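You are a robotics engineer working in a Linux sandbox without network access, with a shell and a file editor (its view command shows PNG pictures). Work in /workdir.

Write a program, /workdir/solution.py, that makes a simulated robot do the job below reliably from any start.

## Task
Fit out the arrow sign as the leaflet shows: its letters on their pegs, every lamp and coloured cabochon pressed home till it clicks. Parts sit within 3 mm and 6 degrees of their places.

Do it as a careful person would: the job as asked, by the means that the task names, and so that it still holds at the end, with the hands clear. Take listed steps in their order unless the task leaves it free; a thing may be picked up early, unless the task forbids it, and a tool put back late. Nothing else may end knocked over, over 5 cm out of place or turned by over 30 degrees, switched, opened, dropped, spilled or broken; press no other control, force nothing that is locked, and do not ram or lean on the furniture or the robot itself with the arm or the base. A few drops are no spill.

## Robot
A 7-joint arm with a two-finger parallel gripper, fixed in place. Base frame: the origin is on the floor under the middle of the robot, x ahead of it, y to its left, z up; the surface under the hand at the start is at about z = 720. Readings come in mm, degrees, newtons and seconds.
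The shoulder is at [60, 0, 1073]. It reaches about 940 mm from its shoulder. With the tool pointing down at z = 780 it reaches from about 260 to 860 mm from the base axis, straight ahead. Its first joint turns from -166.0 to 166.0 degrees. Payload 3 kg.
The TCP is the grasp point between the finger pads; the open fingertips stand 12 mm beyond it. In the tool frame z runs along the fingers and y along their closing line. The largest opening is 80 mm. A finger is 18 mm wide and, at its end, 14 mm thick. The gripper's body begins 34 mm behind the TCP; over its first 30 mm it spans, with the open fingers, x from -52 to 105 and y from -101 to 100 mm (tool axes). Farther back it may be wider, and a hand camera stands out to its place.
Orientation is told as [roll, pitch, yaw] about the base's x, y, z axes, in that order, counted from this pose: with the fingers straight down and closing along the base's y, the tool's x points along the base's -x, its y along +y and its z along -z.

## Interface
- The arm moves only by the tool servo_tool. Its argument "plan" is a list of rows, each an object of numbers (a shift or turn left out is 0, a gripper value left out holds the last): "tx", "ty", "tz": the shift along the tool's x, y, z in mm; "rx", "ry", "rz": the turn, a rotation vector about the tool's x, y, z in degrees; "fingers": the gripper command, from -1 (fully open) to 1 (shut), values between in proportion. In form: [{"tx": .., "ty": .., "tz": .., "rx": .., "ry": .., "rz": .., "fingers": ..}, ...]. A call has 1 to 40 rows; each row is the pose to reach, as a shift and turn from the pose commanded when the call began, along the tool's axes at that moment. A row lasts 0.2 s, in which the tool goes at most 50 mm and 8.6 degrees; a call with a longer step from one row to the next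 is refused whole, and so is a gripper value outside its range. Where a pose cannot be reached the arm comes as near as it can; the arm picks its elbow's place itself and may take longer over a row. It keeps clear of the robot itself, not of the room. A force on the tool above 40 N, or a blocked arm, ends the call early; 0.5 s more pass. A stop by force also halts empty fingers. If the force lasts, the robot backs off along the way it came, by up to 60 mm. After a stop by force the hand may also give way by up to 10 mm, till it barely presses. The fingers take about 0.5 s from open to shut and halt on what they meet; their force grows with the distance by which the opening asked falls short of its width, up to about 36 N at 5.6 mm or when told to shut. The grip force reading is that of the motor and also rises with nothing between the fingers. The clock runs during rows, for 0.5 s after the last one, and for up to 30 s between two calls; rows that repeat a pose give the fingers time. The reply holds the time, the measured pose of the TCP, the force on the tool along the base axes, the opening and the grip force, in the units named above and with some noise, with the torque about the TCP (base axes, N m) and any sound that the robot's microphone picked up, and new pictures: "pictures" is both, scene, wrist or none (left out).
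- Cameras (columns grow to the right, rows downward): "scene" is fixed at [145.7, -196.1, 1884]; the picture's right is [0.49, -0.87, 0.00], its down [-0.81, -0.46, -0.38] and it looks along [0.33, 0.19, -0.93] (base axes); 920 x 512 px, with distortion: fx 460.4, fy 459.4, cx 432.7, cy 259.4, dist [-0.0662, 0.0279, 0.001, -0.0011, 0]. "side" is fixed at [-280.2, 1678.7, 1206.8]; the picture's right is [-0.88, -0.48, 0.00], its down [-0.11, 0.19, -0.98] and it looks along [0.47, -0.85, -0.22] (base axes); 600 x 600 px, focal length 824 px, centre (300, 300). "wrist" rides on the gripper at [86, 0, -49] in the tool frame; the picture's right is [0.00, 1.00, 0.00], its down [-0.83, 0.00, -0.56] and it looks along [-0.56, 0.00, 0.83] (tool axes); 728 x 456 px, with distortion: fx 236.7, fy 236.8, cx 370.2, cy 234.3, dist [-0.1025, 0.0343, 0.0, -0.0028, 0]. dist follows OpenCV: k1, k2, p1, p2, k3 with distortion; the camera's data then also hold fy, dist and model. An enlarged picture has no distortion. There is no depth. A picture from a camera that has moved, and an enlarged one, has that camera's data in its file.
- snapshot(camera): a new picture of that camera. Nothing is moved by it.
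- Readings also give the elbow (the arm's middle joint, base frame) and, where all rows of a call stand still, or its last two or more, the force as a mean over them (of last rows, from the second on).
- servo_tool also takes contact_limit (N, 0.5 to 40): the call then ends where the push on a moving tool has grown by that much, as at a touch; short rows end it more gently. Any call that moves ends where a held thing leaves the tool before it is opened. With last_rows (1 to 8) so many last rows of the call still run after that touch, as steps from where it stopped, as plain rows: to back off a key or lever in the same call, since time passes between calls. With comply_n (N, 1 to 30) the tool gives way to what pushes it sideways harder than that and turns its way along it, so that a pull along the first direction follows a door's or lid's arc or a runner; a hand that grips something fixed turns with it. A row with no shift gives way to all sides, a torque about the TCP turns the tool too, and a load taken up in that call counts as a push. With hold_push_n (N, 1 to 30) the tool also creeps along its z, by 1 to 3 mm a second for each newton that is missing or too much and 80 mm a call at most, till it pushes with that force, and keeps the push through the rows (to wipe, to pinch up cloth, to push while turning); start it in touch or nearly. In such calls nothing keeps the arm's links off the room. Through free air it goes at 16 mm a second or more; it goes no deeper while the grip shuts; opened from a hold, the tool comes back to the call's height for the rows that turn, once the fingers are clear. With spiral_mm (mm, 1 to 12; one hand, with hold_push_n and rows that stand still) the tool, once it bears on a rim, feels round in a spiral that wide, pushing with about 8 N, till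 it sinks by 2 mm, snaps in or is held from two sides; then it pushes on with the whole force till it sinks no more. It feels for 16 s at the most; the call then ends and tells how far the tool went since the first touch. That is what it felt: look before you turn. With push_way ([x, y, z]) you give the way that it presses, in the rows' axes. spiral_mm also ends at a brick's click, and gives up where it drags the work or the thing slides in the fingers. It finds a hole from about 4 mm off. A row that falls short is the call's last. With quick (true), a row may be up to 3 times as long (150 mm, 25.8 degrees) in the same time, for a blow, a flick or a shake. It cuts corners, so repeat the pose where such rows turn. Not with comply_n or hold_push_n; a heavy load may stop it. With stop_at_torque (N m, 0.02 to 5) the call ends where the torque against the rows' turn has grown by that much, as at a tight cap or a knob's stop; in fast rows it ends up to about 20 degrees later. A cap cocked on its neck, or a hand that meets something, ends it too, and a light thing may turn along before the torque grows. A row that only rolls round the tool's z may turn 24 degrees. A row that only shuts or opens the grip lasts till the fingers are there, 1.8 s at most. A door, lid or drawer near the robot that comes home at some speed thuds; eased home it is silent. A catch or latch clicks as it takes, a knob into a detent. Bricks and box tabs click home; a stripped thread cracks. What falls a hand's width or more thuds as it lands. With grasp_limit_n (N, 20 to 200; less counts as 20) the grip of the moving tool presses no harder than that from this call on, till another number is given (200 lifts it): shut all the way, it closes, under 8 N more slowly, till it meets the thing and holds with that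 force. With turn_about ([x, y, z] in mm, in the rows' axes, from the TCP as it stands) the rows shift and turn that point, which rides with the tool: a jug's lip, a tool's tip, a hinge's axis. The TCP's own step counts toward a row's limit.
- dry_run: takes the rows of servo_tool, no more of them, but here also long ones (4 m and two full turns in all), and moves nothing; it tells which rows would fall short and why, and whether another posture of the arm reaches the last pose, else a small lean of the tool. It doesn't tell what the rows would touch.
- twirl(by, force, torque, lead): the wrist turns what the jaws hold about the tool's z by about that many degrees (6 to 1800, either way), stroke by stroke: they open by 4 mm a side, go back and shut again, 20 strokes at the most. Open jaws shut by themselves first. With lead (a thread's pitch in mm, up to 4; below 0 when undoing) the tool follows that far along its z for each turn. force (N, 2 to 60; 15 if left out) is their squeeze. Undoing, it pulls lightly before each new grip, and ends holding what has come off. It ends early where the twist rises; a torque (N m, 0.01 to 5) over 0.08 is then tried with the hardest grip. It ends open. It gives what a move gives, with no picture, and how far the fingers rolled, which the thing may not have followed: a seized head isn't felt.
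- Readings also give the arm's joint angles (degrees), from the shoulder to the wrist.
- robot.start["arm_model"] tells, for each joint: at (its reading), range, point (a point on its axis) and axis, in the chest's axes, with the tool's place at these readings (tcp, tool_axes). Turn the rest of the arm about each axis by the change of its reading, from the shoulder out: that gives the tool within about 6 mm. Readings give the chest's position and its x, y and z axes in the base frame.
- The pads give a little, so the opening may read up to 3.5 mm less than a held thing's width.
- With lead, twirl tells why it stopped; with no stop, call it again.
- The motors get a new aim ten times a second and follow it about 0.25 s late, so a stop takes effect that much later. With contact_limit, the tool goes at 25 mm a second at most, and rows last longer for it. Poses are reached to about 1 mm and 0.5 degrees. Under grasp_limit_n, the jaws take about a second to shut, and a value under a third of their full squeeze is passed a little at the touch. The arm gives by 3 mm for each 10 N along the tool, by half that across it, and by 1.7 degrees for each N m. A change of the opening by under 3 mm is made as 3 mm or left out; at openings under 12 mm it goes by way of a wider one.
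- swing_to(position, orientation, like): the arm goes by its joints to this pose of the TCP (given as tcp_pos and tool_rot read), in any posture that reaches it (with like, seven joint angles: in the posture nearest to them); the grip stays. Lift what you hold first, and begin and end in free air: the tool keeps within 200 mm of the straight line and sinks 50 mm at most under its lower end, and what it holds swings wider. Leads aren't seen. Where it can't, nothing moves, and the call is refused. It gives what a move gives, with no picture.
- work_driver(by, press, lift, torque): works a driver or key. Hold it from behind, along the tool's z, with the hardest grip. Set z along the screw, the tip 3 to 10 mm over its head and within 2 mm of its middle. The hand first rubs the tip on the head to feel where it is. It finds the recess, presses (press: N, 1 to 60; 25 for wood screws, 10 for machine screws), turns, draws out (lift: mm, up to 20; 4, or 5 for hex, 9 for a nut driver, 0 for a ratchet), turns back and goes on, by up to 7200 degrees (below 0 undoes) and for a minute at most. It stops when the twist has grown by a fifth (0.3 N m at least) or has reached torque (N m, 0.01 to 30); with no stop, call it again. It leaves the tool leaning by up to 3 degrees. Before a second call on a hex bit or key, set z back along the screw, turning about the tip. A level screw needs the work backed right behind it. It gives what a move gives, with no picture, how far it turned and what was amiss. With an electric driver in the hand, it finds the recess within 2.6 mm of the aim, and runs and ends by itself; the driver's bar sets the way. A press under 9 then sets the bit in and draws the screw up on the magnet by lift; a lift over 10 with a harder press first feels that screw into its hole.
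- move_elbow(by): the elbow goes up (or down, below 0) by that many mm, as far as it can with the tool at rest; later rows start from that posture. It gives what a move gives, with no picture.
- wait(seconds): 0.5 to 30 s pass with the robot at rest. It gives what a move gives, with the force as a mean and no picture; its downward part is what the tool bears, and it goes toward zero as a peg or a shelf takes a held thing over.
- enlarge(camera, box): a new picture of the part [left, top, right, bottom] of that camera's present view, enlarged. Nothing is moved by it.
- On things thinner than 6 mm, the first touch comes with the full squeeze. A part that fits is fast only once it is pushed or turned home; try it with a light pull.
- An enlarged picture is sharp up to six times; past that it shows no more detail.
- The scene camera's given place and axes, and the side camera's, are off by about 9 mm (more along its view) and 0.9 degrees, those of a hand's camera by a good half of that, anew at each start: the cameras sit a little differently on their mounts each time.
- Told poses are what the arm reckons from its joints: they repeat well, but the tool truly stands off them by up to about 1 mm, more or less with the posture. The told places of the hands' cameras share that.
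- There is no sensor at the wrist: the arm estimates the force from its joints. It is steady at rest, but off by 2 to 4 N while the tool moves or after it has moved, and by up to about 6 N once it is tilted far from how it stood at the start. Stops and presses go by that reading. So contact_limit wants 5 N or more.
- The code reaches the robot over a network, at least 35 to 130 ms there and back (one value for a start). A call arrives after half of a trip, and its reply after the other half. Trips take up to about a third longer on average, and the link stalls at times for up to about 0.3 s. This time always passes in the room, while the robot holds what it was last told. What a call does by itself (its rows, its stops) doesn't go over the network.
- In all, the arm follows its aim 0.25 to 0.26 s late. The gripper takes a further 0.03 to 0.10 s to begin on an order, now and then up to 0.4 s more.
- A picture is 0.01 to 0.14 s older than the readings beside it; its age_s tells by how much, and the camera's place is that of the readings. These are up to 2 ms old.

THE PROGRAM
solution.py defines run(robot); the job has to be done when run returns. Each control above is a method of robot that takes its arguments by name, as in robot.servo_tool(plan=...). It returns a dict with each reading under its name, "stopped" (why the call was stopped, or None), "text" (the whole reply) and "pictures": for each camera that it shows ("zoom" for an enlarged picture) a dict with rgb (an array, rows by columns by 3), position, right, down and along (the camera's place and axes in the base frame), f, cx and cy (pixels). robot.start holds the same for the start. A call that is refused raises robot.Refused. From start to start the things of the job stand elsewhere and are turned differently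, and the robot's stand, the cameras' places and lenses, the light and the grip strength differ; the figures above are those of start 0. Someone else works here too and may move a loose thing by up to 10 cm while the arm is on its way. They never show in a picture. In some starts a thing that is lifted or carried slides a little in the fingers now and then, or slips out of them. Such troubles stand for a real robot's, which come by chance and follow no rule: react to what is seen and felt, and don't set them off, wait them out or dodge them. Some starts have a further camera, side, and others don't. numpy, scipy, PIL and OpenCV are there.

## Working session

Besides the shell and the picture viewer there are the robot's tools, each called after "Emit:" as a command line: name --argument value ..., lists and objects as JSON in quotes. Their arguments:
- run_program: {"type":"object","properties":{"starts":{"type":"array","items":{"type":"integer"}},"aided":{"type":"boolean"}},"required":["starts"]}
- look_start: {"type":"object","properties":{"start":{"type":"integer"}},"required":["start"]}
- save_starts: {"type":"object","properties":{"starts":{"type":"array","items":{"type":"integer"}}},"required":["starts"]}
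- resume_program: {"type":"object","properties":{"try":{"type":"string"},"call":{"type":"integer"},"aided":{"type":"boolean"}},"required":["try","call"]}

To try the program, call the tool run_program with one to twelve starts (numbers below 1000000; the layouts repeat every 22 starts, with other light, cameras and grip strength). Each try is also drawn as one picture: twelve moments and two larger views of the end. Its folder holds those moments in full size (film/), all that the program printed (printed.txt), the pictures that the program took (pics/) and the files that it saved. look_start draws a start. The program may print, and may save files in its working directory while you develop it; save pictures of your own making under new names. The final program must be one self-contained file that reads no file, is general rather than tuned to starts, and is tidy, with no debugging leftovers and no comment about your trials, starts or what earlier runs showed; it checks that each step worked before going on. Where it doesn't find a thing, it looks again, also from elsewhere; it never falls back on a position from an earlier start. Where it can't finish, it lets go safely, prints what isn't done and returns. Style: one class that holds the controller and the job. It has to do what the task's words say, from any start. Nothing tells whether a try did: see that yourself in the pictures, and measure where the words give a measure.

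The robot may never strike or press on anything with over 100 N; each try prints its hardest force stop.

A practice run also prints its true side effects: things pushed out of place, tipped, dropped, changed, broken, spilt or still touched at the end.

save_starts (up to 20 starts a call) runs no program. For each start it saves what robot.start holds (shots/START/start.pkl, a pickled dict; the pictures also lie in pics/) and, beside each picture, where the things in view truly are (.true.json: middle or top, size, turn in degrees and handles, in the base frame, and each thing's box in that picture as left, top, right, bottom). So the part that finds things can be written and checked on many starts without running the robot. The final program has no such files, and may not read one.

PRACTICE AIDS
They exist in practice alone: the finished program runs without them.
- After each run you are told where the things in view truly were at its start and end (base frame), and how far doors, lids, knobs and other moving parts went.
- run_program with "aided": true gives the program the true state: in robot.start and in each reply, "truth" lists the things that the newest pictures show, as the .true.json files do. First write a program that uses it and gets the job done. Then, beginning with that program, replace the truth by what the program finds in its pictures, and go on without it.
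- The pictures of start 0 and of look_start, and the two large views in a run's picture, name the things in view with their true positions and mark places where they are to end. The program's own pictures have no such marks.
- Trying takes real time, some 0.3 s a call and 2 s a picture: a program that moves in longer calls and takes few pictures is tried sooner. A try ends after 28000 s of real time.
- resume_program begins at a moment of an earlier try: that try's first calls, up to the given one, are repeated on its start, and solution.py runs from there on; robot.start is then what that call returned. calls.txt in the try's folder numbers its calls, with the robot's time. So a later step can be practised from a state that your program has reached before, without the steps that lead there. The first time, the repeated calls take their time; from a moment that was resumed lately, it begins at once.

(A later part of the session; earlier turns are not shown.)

```bash
cd /workdir && ls && wc -l src/*.py && cat build.sh && cat src/a_geometry.py src/b_kit.py
```

```text
__pycache__
ba0.py
ba1.py
ba2.py
ba3.py
ba4.py
build.sh
cal0.npy
cam.py
dev.py
edge.py
fitter.py
harness.py
kin.py
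lay.pkl
lay.py
layouts.pkl
layouts2.pkl
mont.py
pics
runs
shots
show.py
signs.pkl
solution.py
src
start0
stats.py
t_lay.py
t_lay2.py
t_leaf.py
t_plan.py
t_sign.py
t_tight.py
t_yaw.py
v
x1.npy
x2.npy
  109 src/a_geometry.py
  102 src/b_kit.py
  203 src/c_vision.py
  201 src/d_arm.py
  311 src/e_job.py
  926 total
#!/bin/bash
cd /workdir; cat src/[a-z]_*.py > fitter.py
"""Fits out the arrow sign: the letters LOTO, eight lamps, then red, yellow and green cabochons.

Lengths are in mm and angles in degrees. Poses are 4x4 matrices in the base frame.
"""
import functools
import itertools
from types import SimpleNamespace as Record

import cv2
import numpy as np
from scipy.spatial.transform import Rotation

UP = np.array([0.0, 0.0, 1.0])


# ---------------------------------------------------------------- geometry

def pose(shift=(0, 0, 0), turn=(0, 0, 0)):
    """Pose(s) from a shift and a rotation vector."""
    shift, turn = np.broadcast_arrays(np.asarray(shift, float), np.asarray(turn, float))
    result = np.zeros(shift.shape[:-1] + (4, 4))
    matrices = Rotation.from_rotvec(np.radians(turn).reshape(-1, 3)).as_matrix()
    result[..., :3, :3] = matrices.reshape(shift.shape[:-1] + (3, 3))
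    result[..., :3, 3] = shift
    result[..., 3, 3] = 1
    return result


def yawed(angle):
    return pose(turn=np.multiply.outer(angle, UP))


def pitched(angle):
    return pose(turn=np.multiply.outer(angle, (0, 1, 0)))


def raised(place, height):
    return pose(height * UP) @ place


def inverse(place):
    return np.linalg.inv(place)


def carried(place, points):
    """Points of a body, given in its own axes, once the body has that pose."""
    return np.asarray(points, float) @ place[..., :3, :3].swapaxes(-1, -2) + place[..., None, :3, 3]


def step_between(start, end):
    """Shift and rotation vector from one pose to another, in the first one's axes."""
    change = inverse(start) @ end
    return change[:3, 3], Rotation.from_matrix(change[:3, :3]).as_rotvec(degrees=True)


def apart(first, second):
    return np.linalg.norm(first[..., :3, 3] - second[..., :3, 3], axis=-1)


def heading(place):
    return np.degrees(np.arctan2(place[1, 0], place[0, 0]))


def twist(first, second):
    """The angle between two orientations."""
    trace = np.sum(first[..., :3, :3] * second[..., :3, :3], axis=(-1, -2))
    return np.degrees(np.arccos(np.clip((trace - 1) / 2, -1, 1)))


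def level(polygon, z):
    return np.column_stack([polygon, np.full(len(polygon), float(z))])


def prism(polygon, bottom, top):
    return np.vstack([level(polygon, bottom), level(polygon, top)])


def lattice(xs, ys, zs):
    return np.array(list(itertools.product(xs, ys, zs)), float)


def circle(radius, centre=(0, 0), count=48):
    angle = np.arange(count) * 2 * np.pi / count
    return centre + radius * np.column_stack([np.cos(angle), np.sin(angle)])


def rounded_box(half_x, half_y, radius):
    arc = circle(1, count=24)
    return radius * arc + np.sign(np.roll(arc, -1, 0) + arc) * (half_x - radius, half_y - radius)


def lathe(profile, centre=(0, 0)):
    return np.vstack([level(circle(radius, centre), z) for radius, z in profile])


def mirrored(half):
    """A polygon from its half on one side of the x axis."""
    return np.array(half + [(x, -y) for x, y in reversed(half) if y], float)


def relief(solids, corner, cell, size, ground=0.0):
    """Height map [y, x] of convex solids, each given by its corner points."""
    heights = np.full(size[::-1], ground, np.float32)
    for solid in sorted(solids, key=lambda points: points[:, 2].max()):
        outline = cv2.convexHull(np.round((solid[:, :2] - corner) / cell * 16).astype(np.int32))
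        cv2.fillConvexPoly(heights, outline, float(solid[:, 2].max()), shift=4)
    return heights


# ---------------------------------------------------------------- the kit

TABLE_GUESS = 720.0
SIGN_HEIGHT, SOCKET_HEIGHT, RACK_HEIGHT = 30.0, 14.0, 18.0
SOCKETS = {(0, 70): "red", (89, 70): "yellow", (178, 70): "green", (263, 0): "yellow",
           (0, -70): "green", (89, -70): "yellow", (178, -70): "red", (337, 0): "red"}
LETTERS = {-10: "L", 56: "O", 122: "T", 188: "O"}
LETTER_HOLES = {"L": [(14, -25), (-17, 22)], "O": [(0, 25), (0, -25)], "T": [(0, 25), (0, -22)]}
RACK_HOLES = list(itertools.product((-27, 27), (-105, -35, 35, 105)))
COLOURS = ("red", "yellow", "green")
STEPS = (("L", "O", "T"), ("lamp",), ("red",), ("yellow",), ("green",))


def shape(edges, solids, stencil, rests=(np.eye(4),), turns=360, height=0.0):
    """What is known of a kind of thing.

    edges: (points, is_hull, shade), the outlines that are brighter inside in that shade;
    solids: convex pieces; stencil: {shade: (filled solids, cut-out solids)} as seen from above at
    `height` over its support; rests: the ways it lies; turns: after how many degrees it looks alike.
    """
    return Record(edges=edges, solids=solids, stencil=stencil, rests=rests, turns=turns, height=height)


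def letter_shape(kind, outline, strokes, eye=None):
    holes = [level(circle(3.6, hole, 24), 12) for hole in LETTER_HOLES[kind]]
    holes += [] if eye is None else [level(eye, 12)]
    edges = [(level(outline, 12), False, "white")] + [(hole, False, "dark") for hole in holes]
    return shape(edges, strokes, {"white": (strokes, holes)}, turns=360 if eye is None else 180, height=11)


def lamp_shape():
    pin = lathe([(4.7, -12), (5.9, -10), (5.9, 0)])
    body = lathe([(10, 0), (10, 11), (10.75, 17), (9, 22.3), (5.3, 25.9), (0, 27)])
    return shape([(body, True, "white"), (pin, True, "brass")], [body, pin],
                 {"white": ([body], []), "brass": ([pin], [])},
                 rests=(pose((0, 0, 10.2), (0, 87.9, 0)),), height=11)


def cabochon_shape(colour):
    body = lathe([(21, 0), (21, 14), (21.9, 14), (21.9, 28), (19.2, 39.5), (13.3, 45), (7, 47), (0, 48)])
    rests = (np.eye(4), pose((-22, 0, 21.9), (0, 90, 0)), pose((0, 0, 48), (0, 180, 0)))
    return shape([(body, True, colour)], [body], {colour: ([body], [])}, rests=rests, turns=1, height=24)


def sign_shape():
    board = [lattice((-49.5, 226), (-104.5, 104.5), (-SIGN_HEIGHT, 0)),
             prism(mirrored([(225.5, 148), (402, 0)]), -SIGN_HEIGHT, 0)]
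    cleats = [lattice((x - 17, x + 17), (-128, 128), (-SIGN_HEIGHT, -8)) for x in (10, 176)]
    sockets = [lathe([(16, 0), (16, 12), (14.6, SOCKET_HEIGHT)], place) for place in SOCKETS]
    pegs = [lathe([(2.9, 0), (2.9, 10.3)], (x + dx, dy))
            for x, kind in LETTERS.items() for dx, dy in LETTER_HOLES[kind]]
    sign = shape([(socket, True, "white") for socket in sockets], board + cleats + sockets + pegs,
                 {"blue": (board, sockets)}, rests=(pose(SIGN_HEIGHT * UP),), height=SIGN_HEIGHT + 5)
    sign.board = board
    return sign


def rack_shape():
    block = lattice((-47, 47), (-130, 130), (-RACK_HEIGHT, 0))
    holes = [level(circle(6.6, hole, 24), 0) for hole in RACK_HOLES]
    return shape([(hole, False, "matt") for hole in holes], [block], {"brass": ([block], holes)},
                 rests=(pose(RACK_HEIGHT * UP),), turns=180, height=RACK_HEIGHT)


def leaflet_shape():
    """A card that leans back from its lower edge, with spots of its print and how bright they are."""
    half, length, slope = 210, 297, np.array([0, np.cos(np.radians(62)), np.sin(np.radians(62))])
    _, depth, top = length * slope
    steps = [lattice((-half, half), (depth * k / 9, depth + 100), (0, top * (k + 1) / 9)) for k in range(9)]
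    leaflet = shape([], steps, {})
    spots, leaflet.brightness = [], []
    for x, (y, inks) in itertools.product(range(4), [(202, (0, 0.5, 0.5, 0.5)), (68, (0.5, 0.5, 0, 0))]):
        for dx, dy in itertools.product((-26, 0, 26), (-42, -8, 8, 42)):
            spots.append((100 * x - 155 + dx, 0, 0) + (y + dy - dx / 6) * slope)
            leaflet.brightness.append(inks[x] if abs(dy) < 20 else 1)
        spots.append((100 * x - 105, 0, 0) + (y + 20) * slope)
        leaflet.brightness.append(1)
    leaflet.spots = np.array(spots)
    return leaflet


SHAPES = {
    "L": letter_shape("L", [(-25, 33), (-25, -33), (25, -33), (25, -17), (-9, -17), (-9, 33)],
                      [lattice((-25, -9), (-33, 33), (0, 12)), lattice((-25, 25), (-33, -17), (0, 12))]),
    "T": letter_shape("T", [(-25, 33), (-25, 17), (-8, 17), (-8, -33), (8, -33), (8, 17), (25, 17), (25, 33)],
                      [lattice((-8, 8), (-33, 33), (0, 12)), lattice((-25, 25), (17, 33), (0, 12))]),
    "O": letter_shape("O", rounded_box(25, 33, 9.2), [prism(rounded_box(25, 33, 9.2), 0, 12)],
                      eye=rounded_box(9, 17, 3)),
    "lamp": lamp_shape(), "sign": sign_shape(), "rack": rack_shape(), "leaflet": leaflet_shape(),
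    **{colour: cabochon_shape(colour) for colour in COLOURS},
}


def solids_of(thing):
    return [carried(thing.pose, solid) for solid in SHAPES[thing.kind].solids]


def middle_of(thing):
    corners = np.vstack(solids_of(thing))
    return (corners.min(0) + corners.max(0)) / 2
```

```bash
cd /workdir && cat src/c_vision.py
```

```text
# ---------------------------------------------------------------- vision

def view_of(picture):
    """A picture as a camera pose, a lens, and images in which each material stands out."""
    red, green, blue = cv2.split(cv2.GaussianBlur(picture["rgb"].astype(np.float32), (0, 0), 0.8))
    white = np.minimum(np.minimum(red, green), blue)
    shades = {"white": white, "dark": -white, "brass": red - blue, "matt": -red,
              "blue": 120 * (blue - red) / (blue + red + 40)}
    tints = np.array([red - np.maximum(green, blue), np.minimum(red, green) - blue, green - np.maximum(red, blue)])
    shades.update(zip(COLOURS, np.maximum(tints, 0) * (tints == tints.max(0))))
    eye = pose(picture["position"])
    axes = np.column_stack([picture["right"], picture["down"], picture["along"]])
    eye[:3, :3] = Rotation.from_matrix(axes).as_matrix()
    return Record(shades=shades, told_eye=eye, eye=eye, f=picture["f"],
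                  centre=np.array([picture["cx"], picture["cy"]]) - 0.5, blind=np.zeros(white.shape, np.uint8))


def project(view, points, eye=None):
    """Pixels and depths of points."""
    eye = view.eye if eye is None else eye
    local = (points - eye[:3, 3]) @ eye[:3, :3]
    return local[..., :2] / np.maximum(local[..., 2:], 1) * view.f + view.centre, local[..., 2]


def sample(image, pixels, outside=None):
    """Values of an image at an array [row, column, 2] of pixels."""
    border = cv2.BORDER_REPLICATE if outside is None else cv2.BORDER_CONSTANT
    return cv2.remap(image, np.clip(pixels, -9999, 9999).astype(np.float32), None, cv2.INTER_LINEAR,
                     borderMode=border, borderValue=outside or 0)


def hidden(view, points):
    return sample(view.blind, project(view, points)[0], outside=255) > 0


def behind(view, solids, margin=2):
    """The same view, blind where these solids stand in the picture."""
    blind = view.blind.copy()
    for solid in solids:
        pixels, depth = project(view, solid)
        if (depth > 5).sum() > 2:
            outline = cv2.convexHull(np.clip(pixels[depth > 5], -9999, 9999).round().astype(np.int32))
            cv2.fillConvexPoly(blind, outline, 255)
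            cv2.polylines(blind, [outline], True, 255, 2 * margin + 1)
    return Record(**{**vars(view), "blind": blind})


@functools.lru_cache(maxsize=None)
def stencils(kind, cell, turn_step, margin):
    """(pose, image) of a thing from above, in the middle of the image, for each way it may be turned."""
    form = SHAPES[kind]
    filled = carried(form.rests[0], np.vstack([s for solids, _ in form.stencil.values() for s in solids]))
    middle = np.r_[(filled.min(0) + filled.max(0))[:2] / 2, 0]
    result = []
    for angle in np.arange(0, form.turns, turn_step):
        turn = yawed(angle) @ pose(-middle)
        half = np.ceil((np.abs(carried(turn, filled)[:, :2]).max(0) + margin) / cell).astype(int)
        size = tuple(2 * half + 1)

        def cover(solids):
            flat = [level(carried(turn @ form.rests[0], solid)[:, :2], 1) for solid in solids]
            return relief(flat, -(half + 0.375) * cell, cell / 4, tuple(4 * np.array(size)))

        layers = [cv2.resize(cover(solids) * (1 - cover(cuts)), size, interpolation=cv2.INTER_AREA)
                  for solids, cuts in form.stencil.values()]
        result.append((turn, np.dstack(layers)))
    return result


def matches(view, kind, ground, cell, turn_step=10, margin=7, least=0.5, most=12):
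    """Likely (score, pose) of a kind of thing that rests on `ground`, a grid [y, x, 3] of points."""
    form = SHAPES[kind]
    points = ground + form.height * UP
    unseen = hidden(view, points)
    if unseen.all():
        return []
    pixels = project(view, points)[0]
    blur = 0.4 * cell * view.f / np.linalg.norm(points[~unseen].mean(0) - view.eye[:3, 3])
    image = np.dstack([sample(cv2.GaussianBlur(view.shades[shade], (0, 0), blur), pixels) for shade in form.stencil])
    image[unseen] = np.median(image[~unseen], axis=0)
    turns, scores = [], []
    for turn, stencil in stencils(kind, cell, turn_step, margin):
        rows, columns = stencil.shape[0] // 2, stencil.shape[1] // 2
        padded = cv2.copyMakeBorder(image, rows, rows, columns, columns, cv2.BORDER_REPLICATE)
        contrast = cv2.matchTemplate(padded, stencil, cv2.TM_CCOEFF) / (stencil.var((0, 1)).sum() * stencil[..., 0].size)
        scores.append(cv2.matchTemplate(padded, stencil, cv2.TM_CCOEFF_NORMED) * (contrast > 18) * ~unseen)
        turns.append(turn)
    best = np.max(scores, axis=0)
    peaks = np.argwhere((best >= cv2.dilate(best, np.ones((9, 9)))) & (best > least))
    found = [(best[y, x], pose(ground[y, x]) @ turns[np.argmax([s[y, x] for s in scores])]) for y, x in peaks]
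    return sorted(found, key=lambda match: -match[0])[:most]


def match_leaflet(view, places):
    """The (score, pose) among these at which the picture looks most like the leaflet's print."""
    form = SHAPES["leaflet"]
    image = cv2.GaussianBlur(view.shades["white"], (0, 0), 6 * view.f / np.median(apart(view.eye, places)))
    image[view.blind > 0] = np.nan
    values = sample(image, project(view, carried(places, form.spots))[0], outside=np.nan)
    seen = np.isfinite(values)
    values = np.where(seen, values, np.nansum(values, 1, keepdims=True) / (seen.sum(1, keepdims=True) + 1e-6))
    values -= values.mean(1, keepdims=True)
    printed = form.brightness - np.mean(form.brightness)
    scores = values @ printed / np.sqrt((values ** 2 + 9).sum(1) * (printed ** 2).sum())
    return scores.max(), places[scores.argmax()]


def around(place, xs, ys, yaws):
    """Poses on a grid of shifts and turns about a pose."""
    grid = lattice(xs, ys, yaws)
    return place @ pose(grid * (1, 1, 0), grid * UP)


def trace(view, kind, place, reach):
    """Looks for a thing's outlines within `reach` of where they would be at that pose.

    Gives rows of (model point, image normal, pixel found), and the numbers of points in sight and in all.
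    """
    rows, in_sight, total = [np.zeros((0, 7))], 0, 0
    for points, is_hull, shade in SHAPES[kind].edges:
        pixels, depth = project(view, carried(place, points))
        if depth.min() < 15:
            total += 20
            continue
        first = cv2.convexHull(pixels.astype(np.float32), returnPoints=False)[:, 0] if is_hull else np.arange(len(points))
        second = np.roll(first, -1)
        sides = pixels[second] - pixels[first]
        lengths = np.linalg.norm(sides, axis=1) + 1e-9
        ends = np.cumsum(lengths)
        count = int(np.clip(ends[-1] / 4, 8, 150))
        along = (np.arange(count) + 0.5) * ends[-1] / count
        side = np.searchsorted(ends, along)
        share = ((ends[side] - along) / lengths[side])[:, None]
        model = points[first[side]] * share + points[second[side]] * (1 - share)
        winding = np.sign(np.sum(pixels[first, 0] * pixels[second, 1] - pixels[first, 1] * pixels[second, 0]))
        normal = winding * sides[side, ::-1] * (1, -1) / lengths[side, None]
        expected = project(view, carried(place, model))[0]
        span = max(1.5, reach * view.f / np.median(depth))
        offsets = np.arange(-span - 1.5, span + 1.51, 0.5)
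        lines = expected[:, None] + normal[:, None] * offsets[:, None]
        profile = sample(view.shades[shade], lines)
        slope, offsets = profile[:, :-2] - profile[:, 2:], offsets[1:-1]
        is_peak = (slope[:, 2:-2] >= slope[:, 1:-3]) & (slope[:, 2:-2] >= slope[:, 3:-1])
        peak = 2 + np.argmax(is_peak * slope[:, 2:-2] * np.exp(-0.5 * (offsets[2:-2] / span) ** 2), axis=1)
        before, top, after = (slope[np.arange(count), peak + k] for k in (-2, 0, 2))
        offset = offsets[peak] + np.clip(0.5 * (before - after) / np.minimum(before - 2 * top + after, -1e-6), -1, 1)
        visible = sample(view.blind, expected[:, None], outside=255)[:, 0] == 0
        good = visible & (top > 4) & is_peak[np.arange(count), peak - 2]
        rows.append(np.column_stack([model, normal, expected + normal * offset[:, None]])[good])
        in_sight, total = in_sight + visible.sum(), total + count
    return np.vstack(rows), in_sight, total


def misfit(view, marks, place, eye=None):
    """Distances in pixels from traced marks to the model's outlines."""
    return np.sum((project(view, carried(place, marks[:, :3]), eye)[0] - marks[:, 5:]) * marks[:, 3:5], axis=1)


def solve(residuals, spread, x):
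    """Robust least squares; `spread` tells how far from zero each unknown is likely to be."""
    for _ in range(2):
        errors = residuals(x)
        jacobian = np.column_stack([(residuals(x + nudge) - errors) * 1e3 for nudge in np.eye(len(x)) * 1e-3])
        change = np.zeros(len(x))
        for _ in range(4):
            left = errors + jacobian @ change
            scale = max(0.4, 1.5 * np.median(np.abs(left)))
            weighted = jacobian.T / ((1 + (left / scale) ** 2) * 2 * max(scale, 1)) ** 2
            change = -np.linalg.solve(weighted @ jacobian + np.diag(spread ** -2.0), weighted @ errors + x / spread ** 2)
        x = x + change
    return x


def fit(view, kind, guess, spread, reaches, axes=None):
    """Shifts and turns a thing, along the given axes (else the base's), till its outlines meet the picture's.

    Gives its pose, the share of the visible outline that agrees, and the share that is visible.
    """
    pivot = np.eye(4) if axes is None else axes.copy()
    pivot[:3, 3] = guess[:3, 3]
    local = inverse(pivot) @ guess

    def placed(x):
        return pivot @ pose(x[:3], x[3:]) @ local

    x = np.zeros(6)
    for reach in reaches:
        marks = trace(view, kind, placed(x), reach)[0]
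        if len(marks) < 8:
            return Record(pose=guess, agrees=0.0, visible=0.0, marks=marks)
        x = solve(lambda values: misfit(view, marks, placed(values)), np.array(spread, float), x)
    marks, in_sight, total = trace(view, kind, placed(x), reaches[-1])
    tolerance = max(0.8, 0.45 * view.f / apart(view.eye, guess))
    agreeing = np.sum(np.abs(misfit(view, marks, placed(x))) < tolerance)
    return Record(pose=placed(x), agrees=agreeing / max(in_sight, 1), visible=in_sight / total, marks=marks)


def ground_grid(centre, half, cell):
    ticks = np.arange(-half, half + cell / 2, cell)
    xs, ys = np.meshgrid(centre[0] + ticks, centre[1] + ticks)
    return np.dstack([xs, ys, np.full(xs.shape, float(centre[2]))])
```

```bash
cd /workdir && cat src/d_arm.py
```

```text
# ---------------------------------------------------------------- arm and hand

UPPER_ARM, FOREARM, WRIST_TO_TCP = np.array([(82.5, 0, 316), (-82.5, 0, 384), (-88, 0, 207)])
POINTING_DOWN = pitched(180)
FULLY_OPEN = 80.0
HOVER = 90.0
# Spheres (x, y, z, radius): the hand's in tool axes, the forearm's about the wrist.
HAND_SPHERES = np.vstack([
    np.insert(points, 3, radius, axis=1) for points, radius in [
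        (lattice((-20, 0, 20), np.linspace(-102, 102, 13), (-34,)), 1),
        (lattice((-24, 24), np.linspace(-100, 100, 6), (-66, -98)), 2),
        (lattice((-52,), (-25, -8, 8, 25), (-50, -72, -95)), 1),
        (np.array([(x, y, z) for x, z in [(99, -56), (113, -78), (93, -92), (78, -70)] for y in (-14, 0, 14)]), 1),
        (lattice((45, 65), (0,), (-82,)), 12),
        (lattice((0,), (0,), (-135, -175, -215, -255)), 49),
        (lattice((45,), (0,), (-150,)), 38)]])
FOREARM_SPHERES = np.array([(0, 0, 0, 62), (0, 78, 0, 52), (0, 85, -70, 44), (0, 60, -140, 52),
                            (0, 20, -210, 60), (0, 0, -290, 64), (0, 0, -370, 80)], float)


def finger_points(opening):
    """Points on both fingers, in tool axes, for one or many openings."""
    profile = [(0, 12), (7, 12), (14, 12), (0, 3), (14, 3), (14, -4), (20, -12), (0, -21), (26, -21)]
    points = np.array([(x, side * y, z) for side in (-1, 1) for x in (-9, 0, 9) for y, z in profile], float)
    outwards = np.repeat([(0, -0.5, 0), (0, 0.5, 0)], len(points) // 2, axis=0)
    return points + np.multiply.outer(opening, outwards)


def about(axis, angle):
    """Rotation matrices about the y (1) or z (2) axis; the angle in radians."""
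    first, second = (axis + 1) % 3, (axis + 2) % 3
    matrix = np.zeros(np.shape(angle) + (3, 3))
    matrix[..., axis, axis] = 1
    matrix[..., first, first] = matrix[..., second, second] = np.cos(angle)
    matrix[..., second, first] = np.sin(angle)
    matrix[..., first, second] = -matrix[..., second, first]
    return matrix


def forward(arm, joints):
    """Poses of the forearm (at the wrist) and of the tool."""
    turns = [about(2 - k % 2, np.radians(joints[..., k])) for k in range(7)]
    upper = turns[0] @ turns[1] @ turns[2]
    forearm = pose(arm.shoulder + upper @ UPPER_ARM + upper @ turns[3] @ FOREARM)
    forearm[..., :3, :3] = upper @ turns[3] @ turns[4]
    hand = forearm[..., :3, :3] @ turns[5]
    tool = pose(forearm[..., :3, 3] + hand @ WRIST_TO_TCP)
    tool[..., :3, :3] = hand @ turns[6]
    return forearm, tool


def postures(arm, tools, last_joint):
    """Joint angles [tool, choice, 7] that reach the tool poses with these angles of the last joint; else NaN."""
    hand = tools[:, None, :3, :3] @ about(2, -np.radians(last_joint))
    wrist = tools[:, None, :3, 3] - arm.shoulder - hand @ WRIST_TO_TCP
    lengths = np.linalg.norm([UPPER_ARM, FOREARM], axis=1)
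    straight = np.arctan2(UPPER_ARM[0], UPPER_ARM[2]) - np.arctan2(FOREARM[0], FOREARM[2])
    seen_from_hand = np.einsum("...ji,...j->...i", hand, -wrist)
    with np.errstate(invalid="ignore"):
        elbow = straight + np.arccos(((wrist ** 2).sum(-1) - (lengths ** 2).sum()) / (2 * lengths.prod()))
        seen_from_forearm = -(about(1, -elbow) @ UPPER_ARM + FOREARM)
        roll = np.arcsin(-seen_from_hand[..., 1] / seen_from_forearm[..., 0])
    joints = np.full((2,) + roll.shape + (7,), np.nan)
    ok = np.isfinite(roll)
    x, _, z = seen_from_forearm[ok].T
    for branch, fifth in enumerate([roll[ok], np.copysign(np.pi, roll[ok]) - roll[ok]]):
        sixth = np.arctan2(x * np.cos(fifth), z) - np.arctan2(seen_from_hand[ok, 0], seen_from_hand[ok, 2])
        sixth = (sixth + np.pi / 2) % (2 * np.pi) - np.pi / 2
        upper = hand[ok] @ about(1, -sixth) @ about(2, -fifth) @ about(1, -elbow[ok])
        lean = np.where(upper[:, 2, 0] < 0, 1, -1)
        joints[branch, ok] = np.degrees(np.column_stack([
            np.arctan2(lean * upper[:, 1, 2], lean * upper[:, 0, 2]), lean * np.arccos(upper[:, 2, 2].clip(-1, 1)),
            np.arctan2(lean * upper[:, 2, 1], -lean * upper[:, 2, 0]), elbow[ok], fifth, sixth,
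            np.radians(np.broadcast_to(last_joint, ok.shape)[ok])]))
    return np.concatenate(joints, axis=1)


def strain(arm, joints):
    """How awkward postures are: near a joint's stop, stretched, folded or twisted. Infinite if impossible."""
    room = np.minimum(joints - arm.low, arm.high - joints)
    cost = (np.maximum(0, 1 - room / (30, 15, 30, 15, 30, 20, 40)) ** 2).sum(-1) * 3
    cost += (np.maximum(0, 55 - joints[..., 3]) / 20) ** 2 + (np.maximum(0, joints[..., 5] - 110) / 30) ** 2
    cost += (np.minimum(0, joints[..., 1]) / 30) ** 2 + (joints[..., 2] / 80) ** 2 + (joints[..., 4] / 150) ** 2
    return np.where(room.min(-1) > 2, cost, np.inf)


def clearance_map(solids, frame, cell=1.5, corner=(-600, -780), size=(1020, 920)):
    """For each height that occurs, the level distance to the nearest solid that is as high."""
    to_frame = inverse(frame)
    heights = np.ceil(relief([carried(to_frame, solid) for solid in solids], corner, cell, size) - 0.25)
    levels = np.unique(heights)[1:]
    distances = [cv2.convertScaleAbs(cv2.distanceTransform((heights < top).astype(np.uint8), cv2.DIST_L2, 5),
                                     alpha=2 * cell) for top in levels]
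    return Record(to_frame=to_frame, corner=corner, cell=cell, levels=levels, half_mm=np.dstack(distances))


def clearance(field, points):
    """Distances from points to the table and to what stands on it."""
    local = carried(field.to_frame, points).astype(np.float32)
    column, row = np.moveaxis(((local[..., :2] - field.corner) / field.cell).round().astype(int), -1, 0)
    rows, columns = field.half_mm.shape[:2]
    across = field.half_mm[row.clip(0, rows - 1), column.clip(0, columns - 1)] * np.float32(0.5)
    above = np.maximum(local[..., 2:] - field.levels, 0)
    return np.minimum(np.sqrt((across ** 2 + above ** 2).min(-1)), local[..., 2])


def sphere_room(field, places, spheres):
    return (clearance(field, carried(places, spheres[:, :3])) - spheres[:, 3]).min(-1)


def finger_room(field, tools, openings):
    """Heights are known better than sideways places, so the fingertips may go close over a surface."""
    return clearance(field, carried(tools, finger_points(openings)) + 4.5 * UP).min(-1)


def tightness(room, least, ample):
    return np.where(room < least, np.inf, 2.5 * np.maximum(0, (ample - room) / (ample - least)) ** 2)


def rate(arm, field, tools, openings, rise):
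    """The cost of bringing the tool straight down to each pose from `rise` above, and the posture up there."""
    costs, joints = np.full(len(tools), np.inf), np.full((len(tools), 7), np.nan)
    openings = np.broadcast_to(openings, costs.shape)
    candidates = np.flatnonzero((tools[:, 2, 2] < -0.35) & (np.linalg.norm(tools[:, :3, 3] - arm.shoulder, axis=1) < 970))
    last_joint = np.arange(arm.low[6] + 4, arm.high[6], 5)
    for chunk in np.array_split(candidates, len(candidates) // 400 + 1):
        cost = tightness(sphere_room(field, tools[chunk], HAND_SPHERES), 3, 16)
        cost += tightness(finger_room(field, tools[chunk], openings[chunk]), 1.4, 6)
        chunk, cost = chunk[np.isfinite(cost)], cost[np.isfinite(cost)]
        if not len(chunk):
            continue
        low, high = postures(arm, tools[chunk], last_joint), postures(arm, raised(tools[chunk], rise), last_joint)
        effort = np.maximum(strain(arm, low), strain(arm, high)) + (np.nan_to_num(high - low)[..., 2:] ** 2).sum(-1) / 4000
        best = np.arange(len(chunk)), effort.argmin(1)
        forearms = forward(arm, np.nan_to_num(low[best]))[0]
        costs[chunk] = cost + effort[best] + tightness(sphere_room(field, forearms, FOREARM_SPHERES), 10, 40)
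        joints[chunk] = high[best]
    return costs, joints


def flat_grasps(kind):
    """Pinches of a part that lies flat, also skewed ones that will only do to carry it to a better place."""
    form = SHAPES[kind]
    filled = relief([carried(form.rests[0], solid) for solid in form.solids], (-50, -50), 0.5, (201, 201))
    footprint = np.argwhere(filled > 0)[:, ::-1] * 0.5 - 50
    for (x, y, yaw, doubt), skew in itertools.product(GRIPS[kind], (0, -12, 12, -24, 24, -36, 36)):
        pads = pose((x, y, 0)) @ yawed(yaw + skew)
        along, across, _ = carried(inverse(pads), level(footprint, 0)).T
        low, high = np.percentile(across[np.abs(along) < 9.5], (0, 100))
        width = high - low - 0.5
        for flip, lean in itertools.product((0, 180), range(-40, 56, 10 if skew else 5)):
            height = 1.5 + 12 * np.cos(np.radians(lean)) + 9 * abs(np.sin(np.radians(lean)))
            tool = pads @ pose((0, (low + high) / 2, height)) @ yawed(flip) @ POINTING_DOWN @ pitched(lean)
            exact = doubt < 1 and not skew
            yield inverse(form.rests[0]) @ tool, width, width + (9 if exact else 7), doubt + (skew / 24) ** 2, exact


def round_grasps():
    """Grips round a cabochon's ribs, also ones that stop short of its middle to gain reach."""
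    for lean, flip, short in itertools.product(range(-175, 181, 5), (0, 180), (0, 7, 13)):
        tool = yawed(flip) @ pose((np.sign(lean) * short, 0, 26)) @ POINTING_DOWN @ pitched(lean)
        if not short or 30 <= abs(lean) <= 55:
            yield tool, 43.5, 52.5, (short / 7) ** 2, not short


def grasp_table(kind):
    """Ways to hold a part: tool poses in its own axes, with its width there and how unsure each is."""
    columns = map(np.array, zip(*(round_grasps() if kind in COLOURS else flat_grasps(kind))))
    return Record(**dict(zip(("tools", "widths", "openings", "doubts", "exact"), columns)))


# The middle of the pads (x, y) on a lying part, their direction, and how unsure the grip is.
GRIPS = {"L": [(-17, 4, 90, 0), (-17, 24, 90, 0.4), (14, -25, 0, 0.4), (0, -25, 90, 0.6), (-17, 0, 0, 0.8)],
         "T": [(0, -6, 90, 0), (0, -24, 90, 0.5), (0, 25, 90, 0.4), (0, 0, 0, 0.8), (20, 25, 0, 1), (-20, 25, 0, 1)],
         "O": [(0, 0, 90, 0), (0, 0, 0, 0.3), (0, 16, 90, 0.5), (0, -16, 90, 0.5)],
         "lamp": [(16, 0, 0, 0), (10, 0, 0, 0.1), (21, 0, 0, 1), (4, 0, 0, 1), (-10, 0, 0, 1.5),
                  (7.5, 0, 90, 1), (7.5, 3.5, 90, 1.5), (7.5, -3.5, 90, 1.5)]}
GRASPS = {kind: grasp_table(kind) for step in STEPS for kind in step}


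def look_alikes(kind, place):
    """The poses that cannot be told from this one."""
    if kind == "O":
        return place @ yawed(np.array([0, 180]))
    if kind not in LETTER_HOLES and abs(place[2, 2]) > 0.7:
        return place @ yawed(np.arange(0, 360, 15))
    return place[None]


def holds(arm, field, kind, place, chosen):
    """For each chosen grasp of a part at this place: the least cost, and the part's pose and the posture for it."""
    grasps, alikes = GRASPS[kind], look_alikes(kind, place)
    tools = (alikes[:, None] @ grasps.tools[chosen]).reshape(-1, 4, 4)
    costs, joints = rate(arm, field, tools, np.tile(grasps.openings[chosen], len(alikes)), HOVER)
    lean = np.degrees(np.arccos(-tools[:, 2, 2].clip(-1, 1)))
    costs = (costs + (lean / (70 if kind == "lamp" else 35)) ** 2).reshape(len(alikes), -1)
    best, each = costs.argmin(0), np.arange(costs.shape[1])
    return Record(costs=costs[best, each] + grasps.doubts[chosen] / 2, poses=alikes[best],
                  joints=joints.reshape(len(alikes), -1, 7)[best, each])
```

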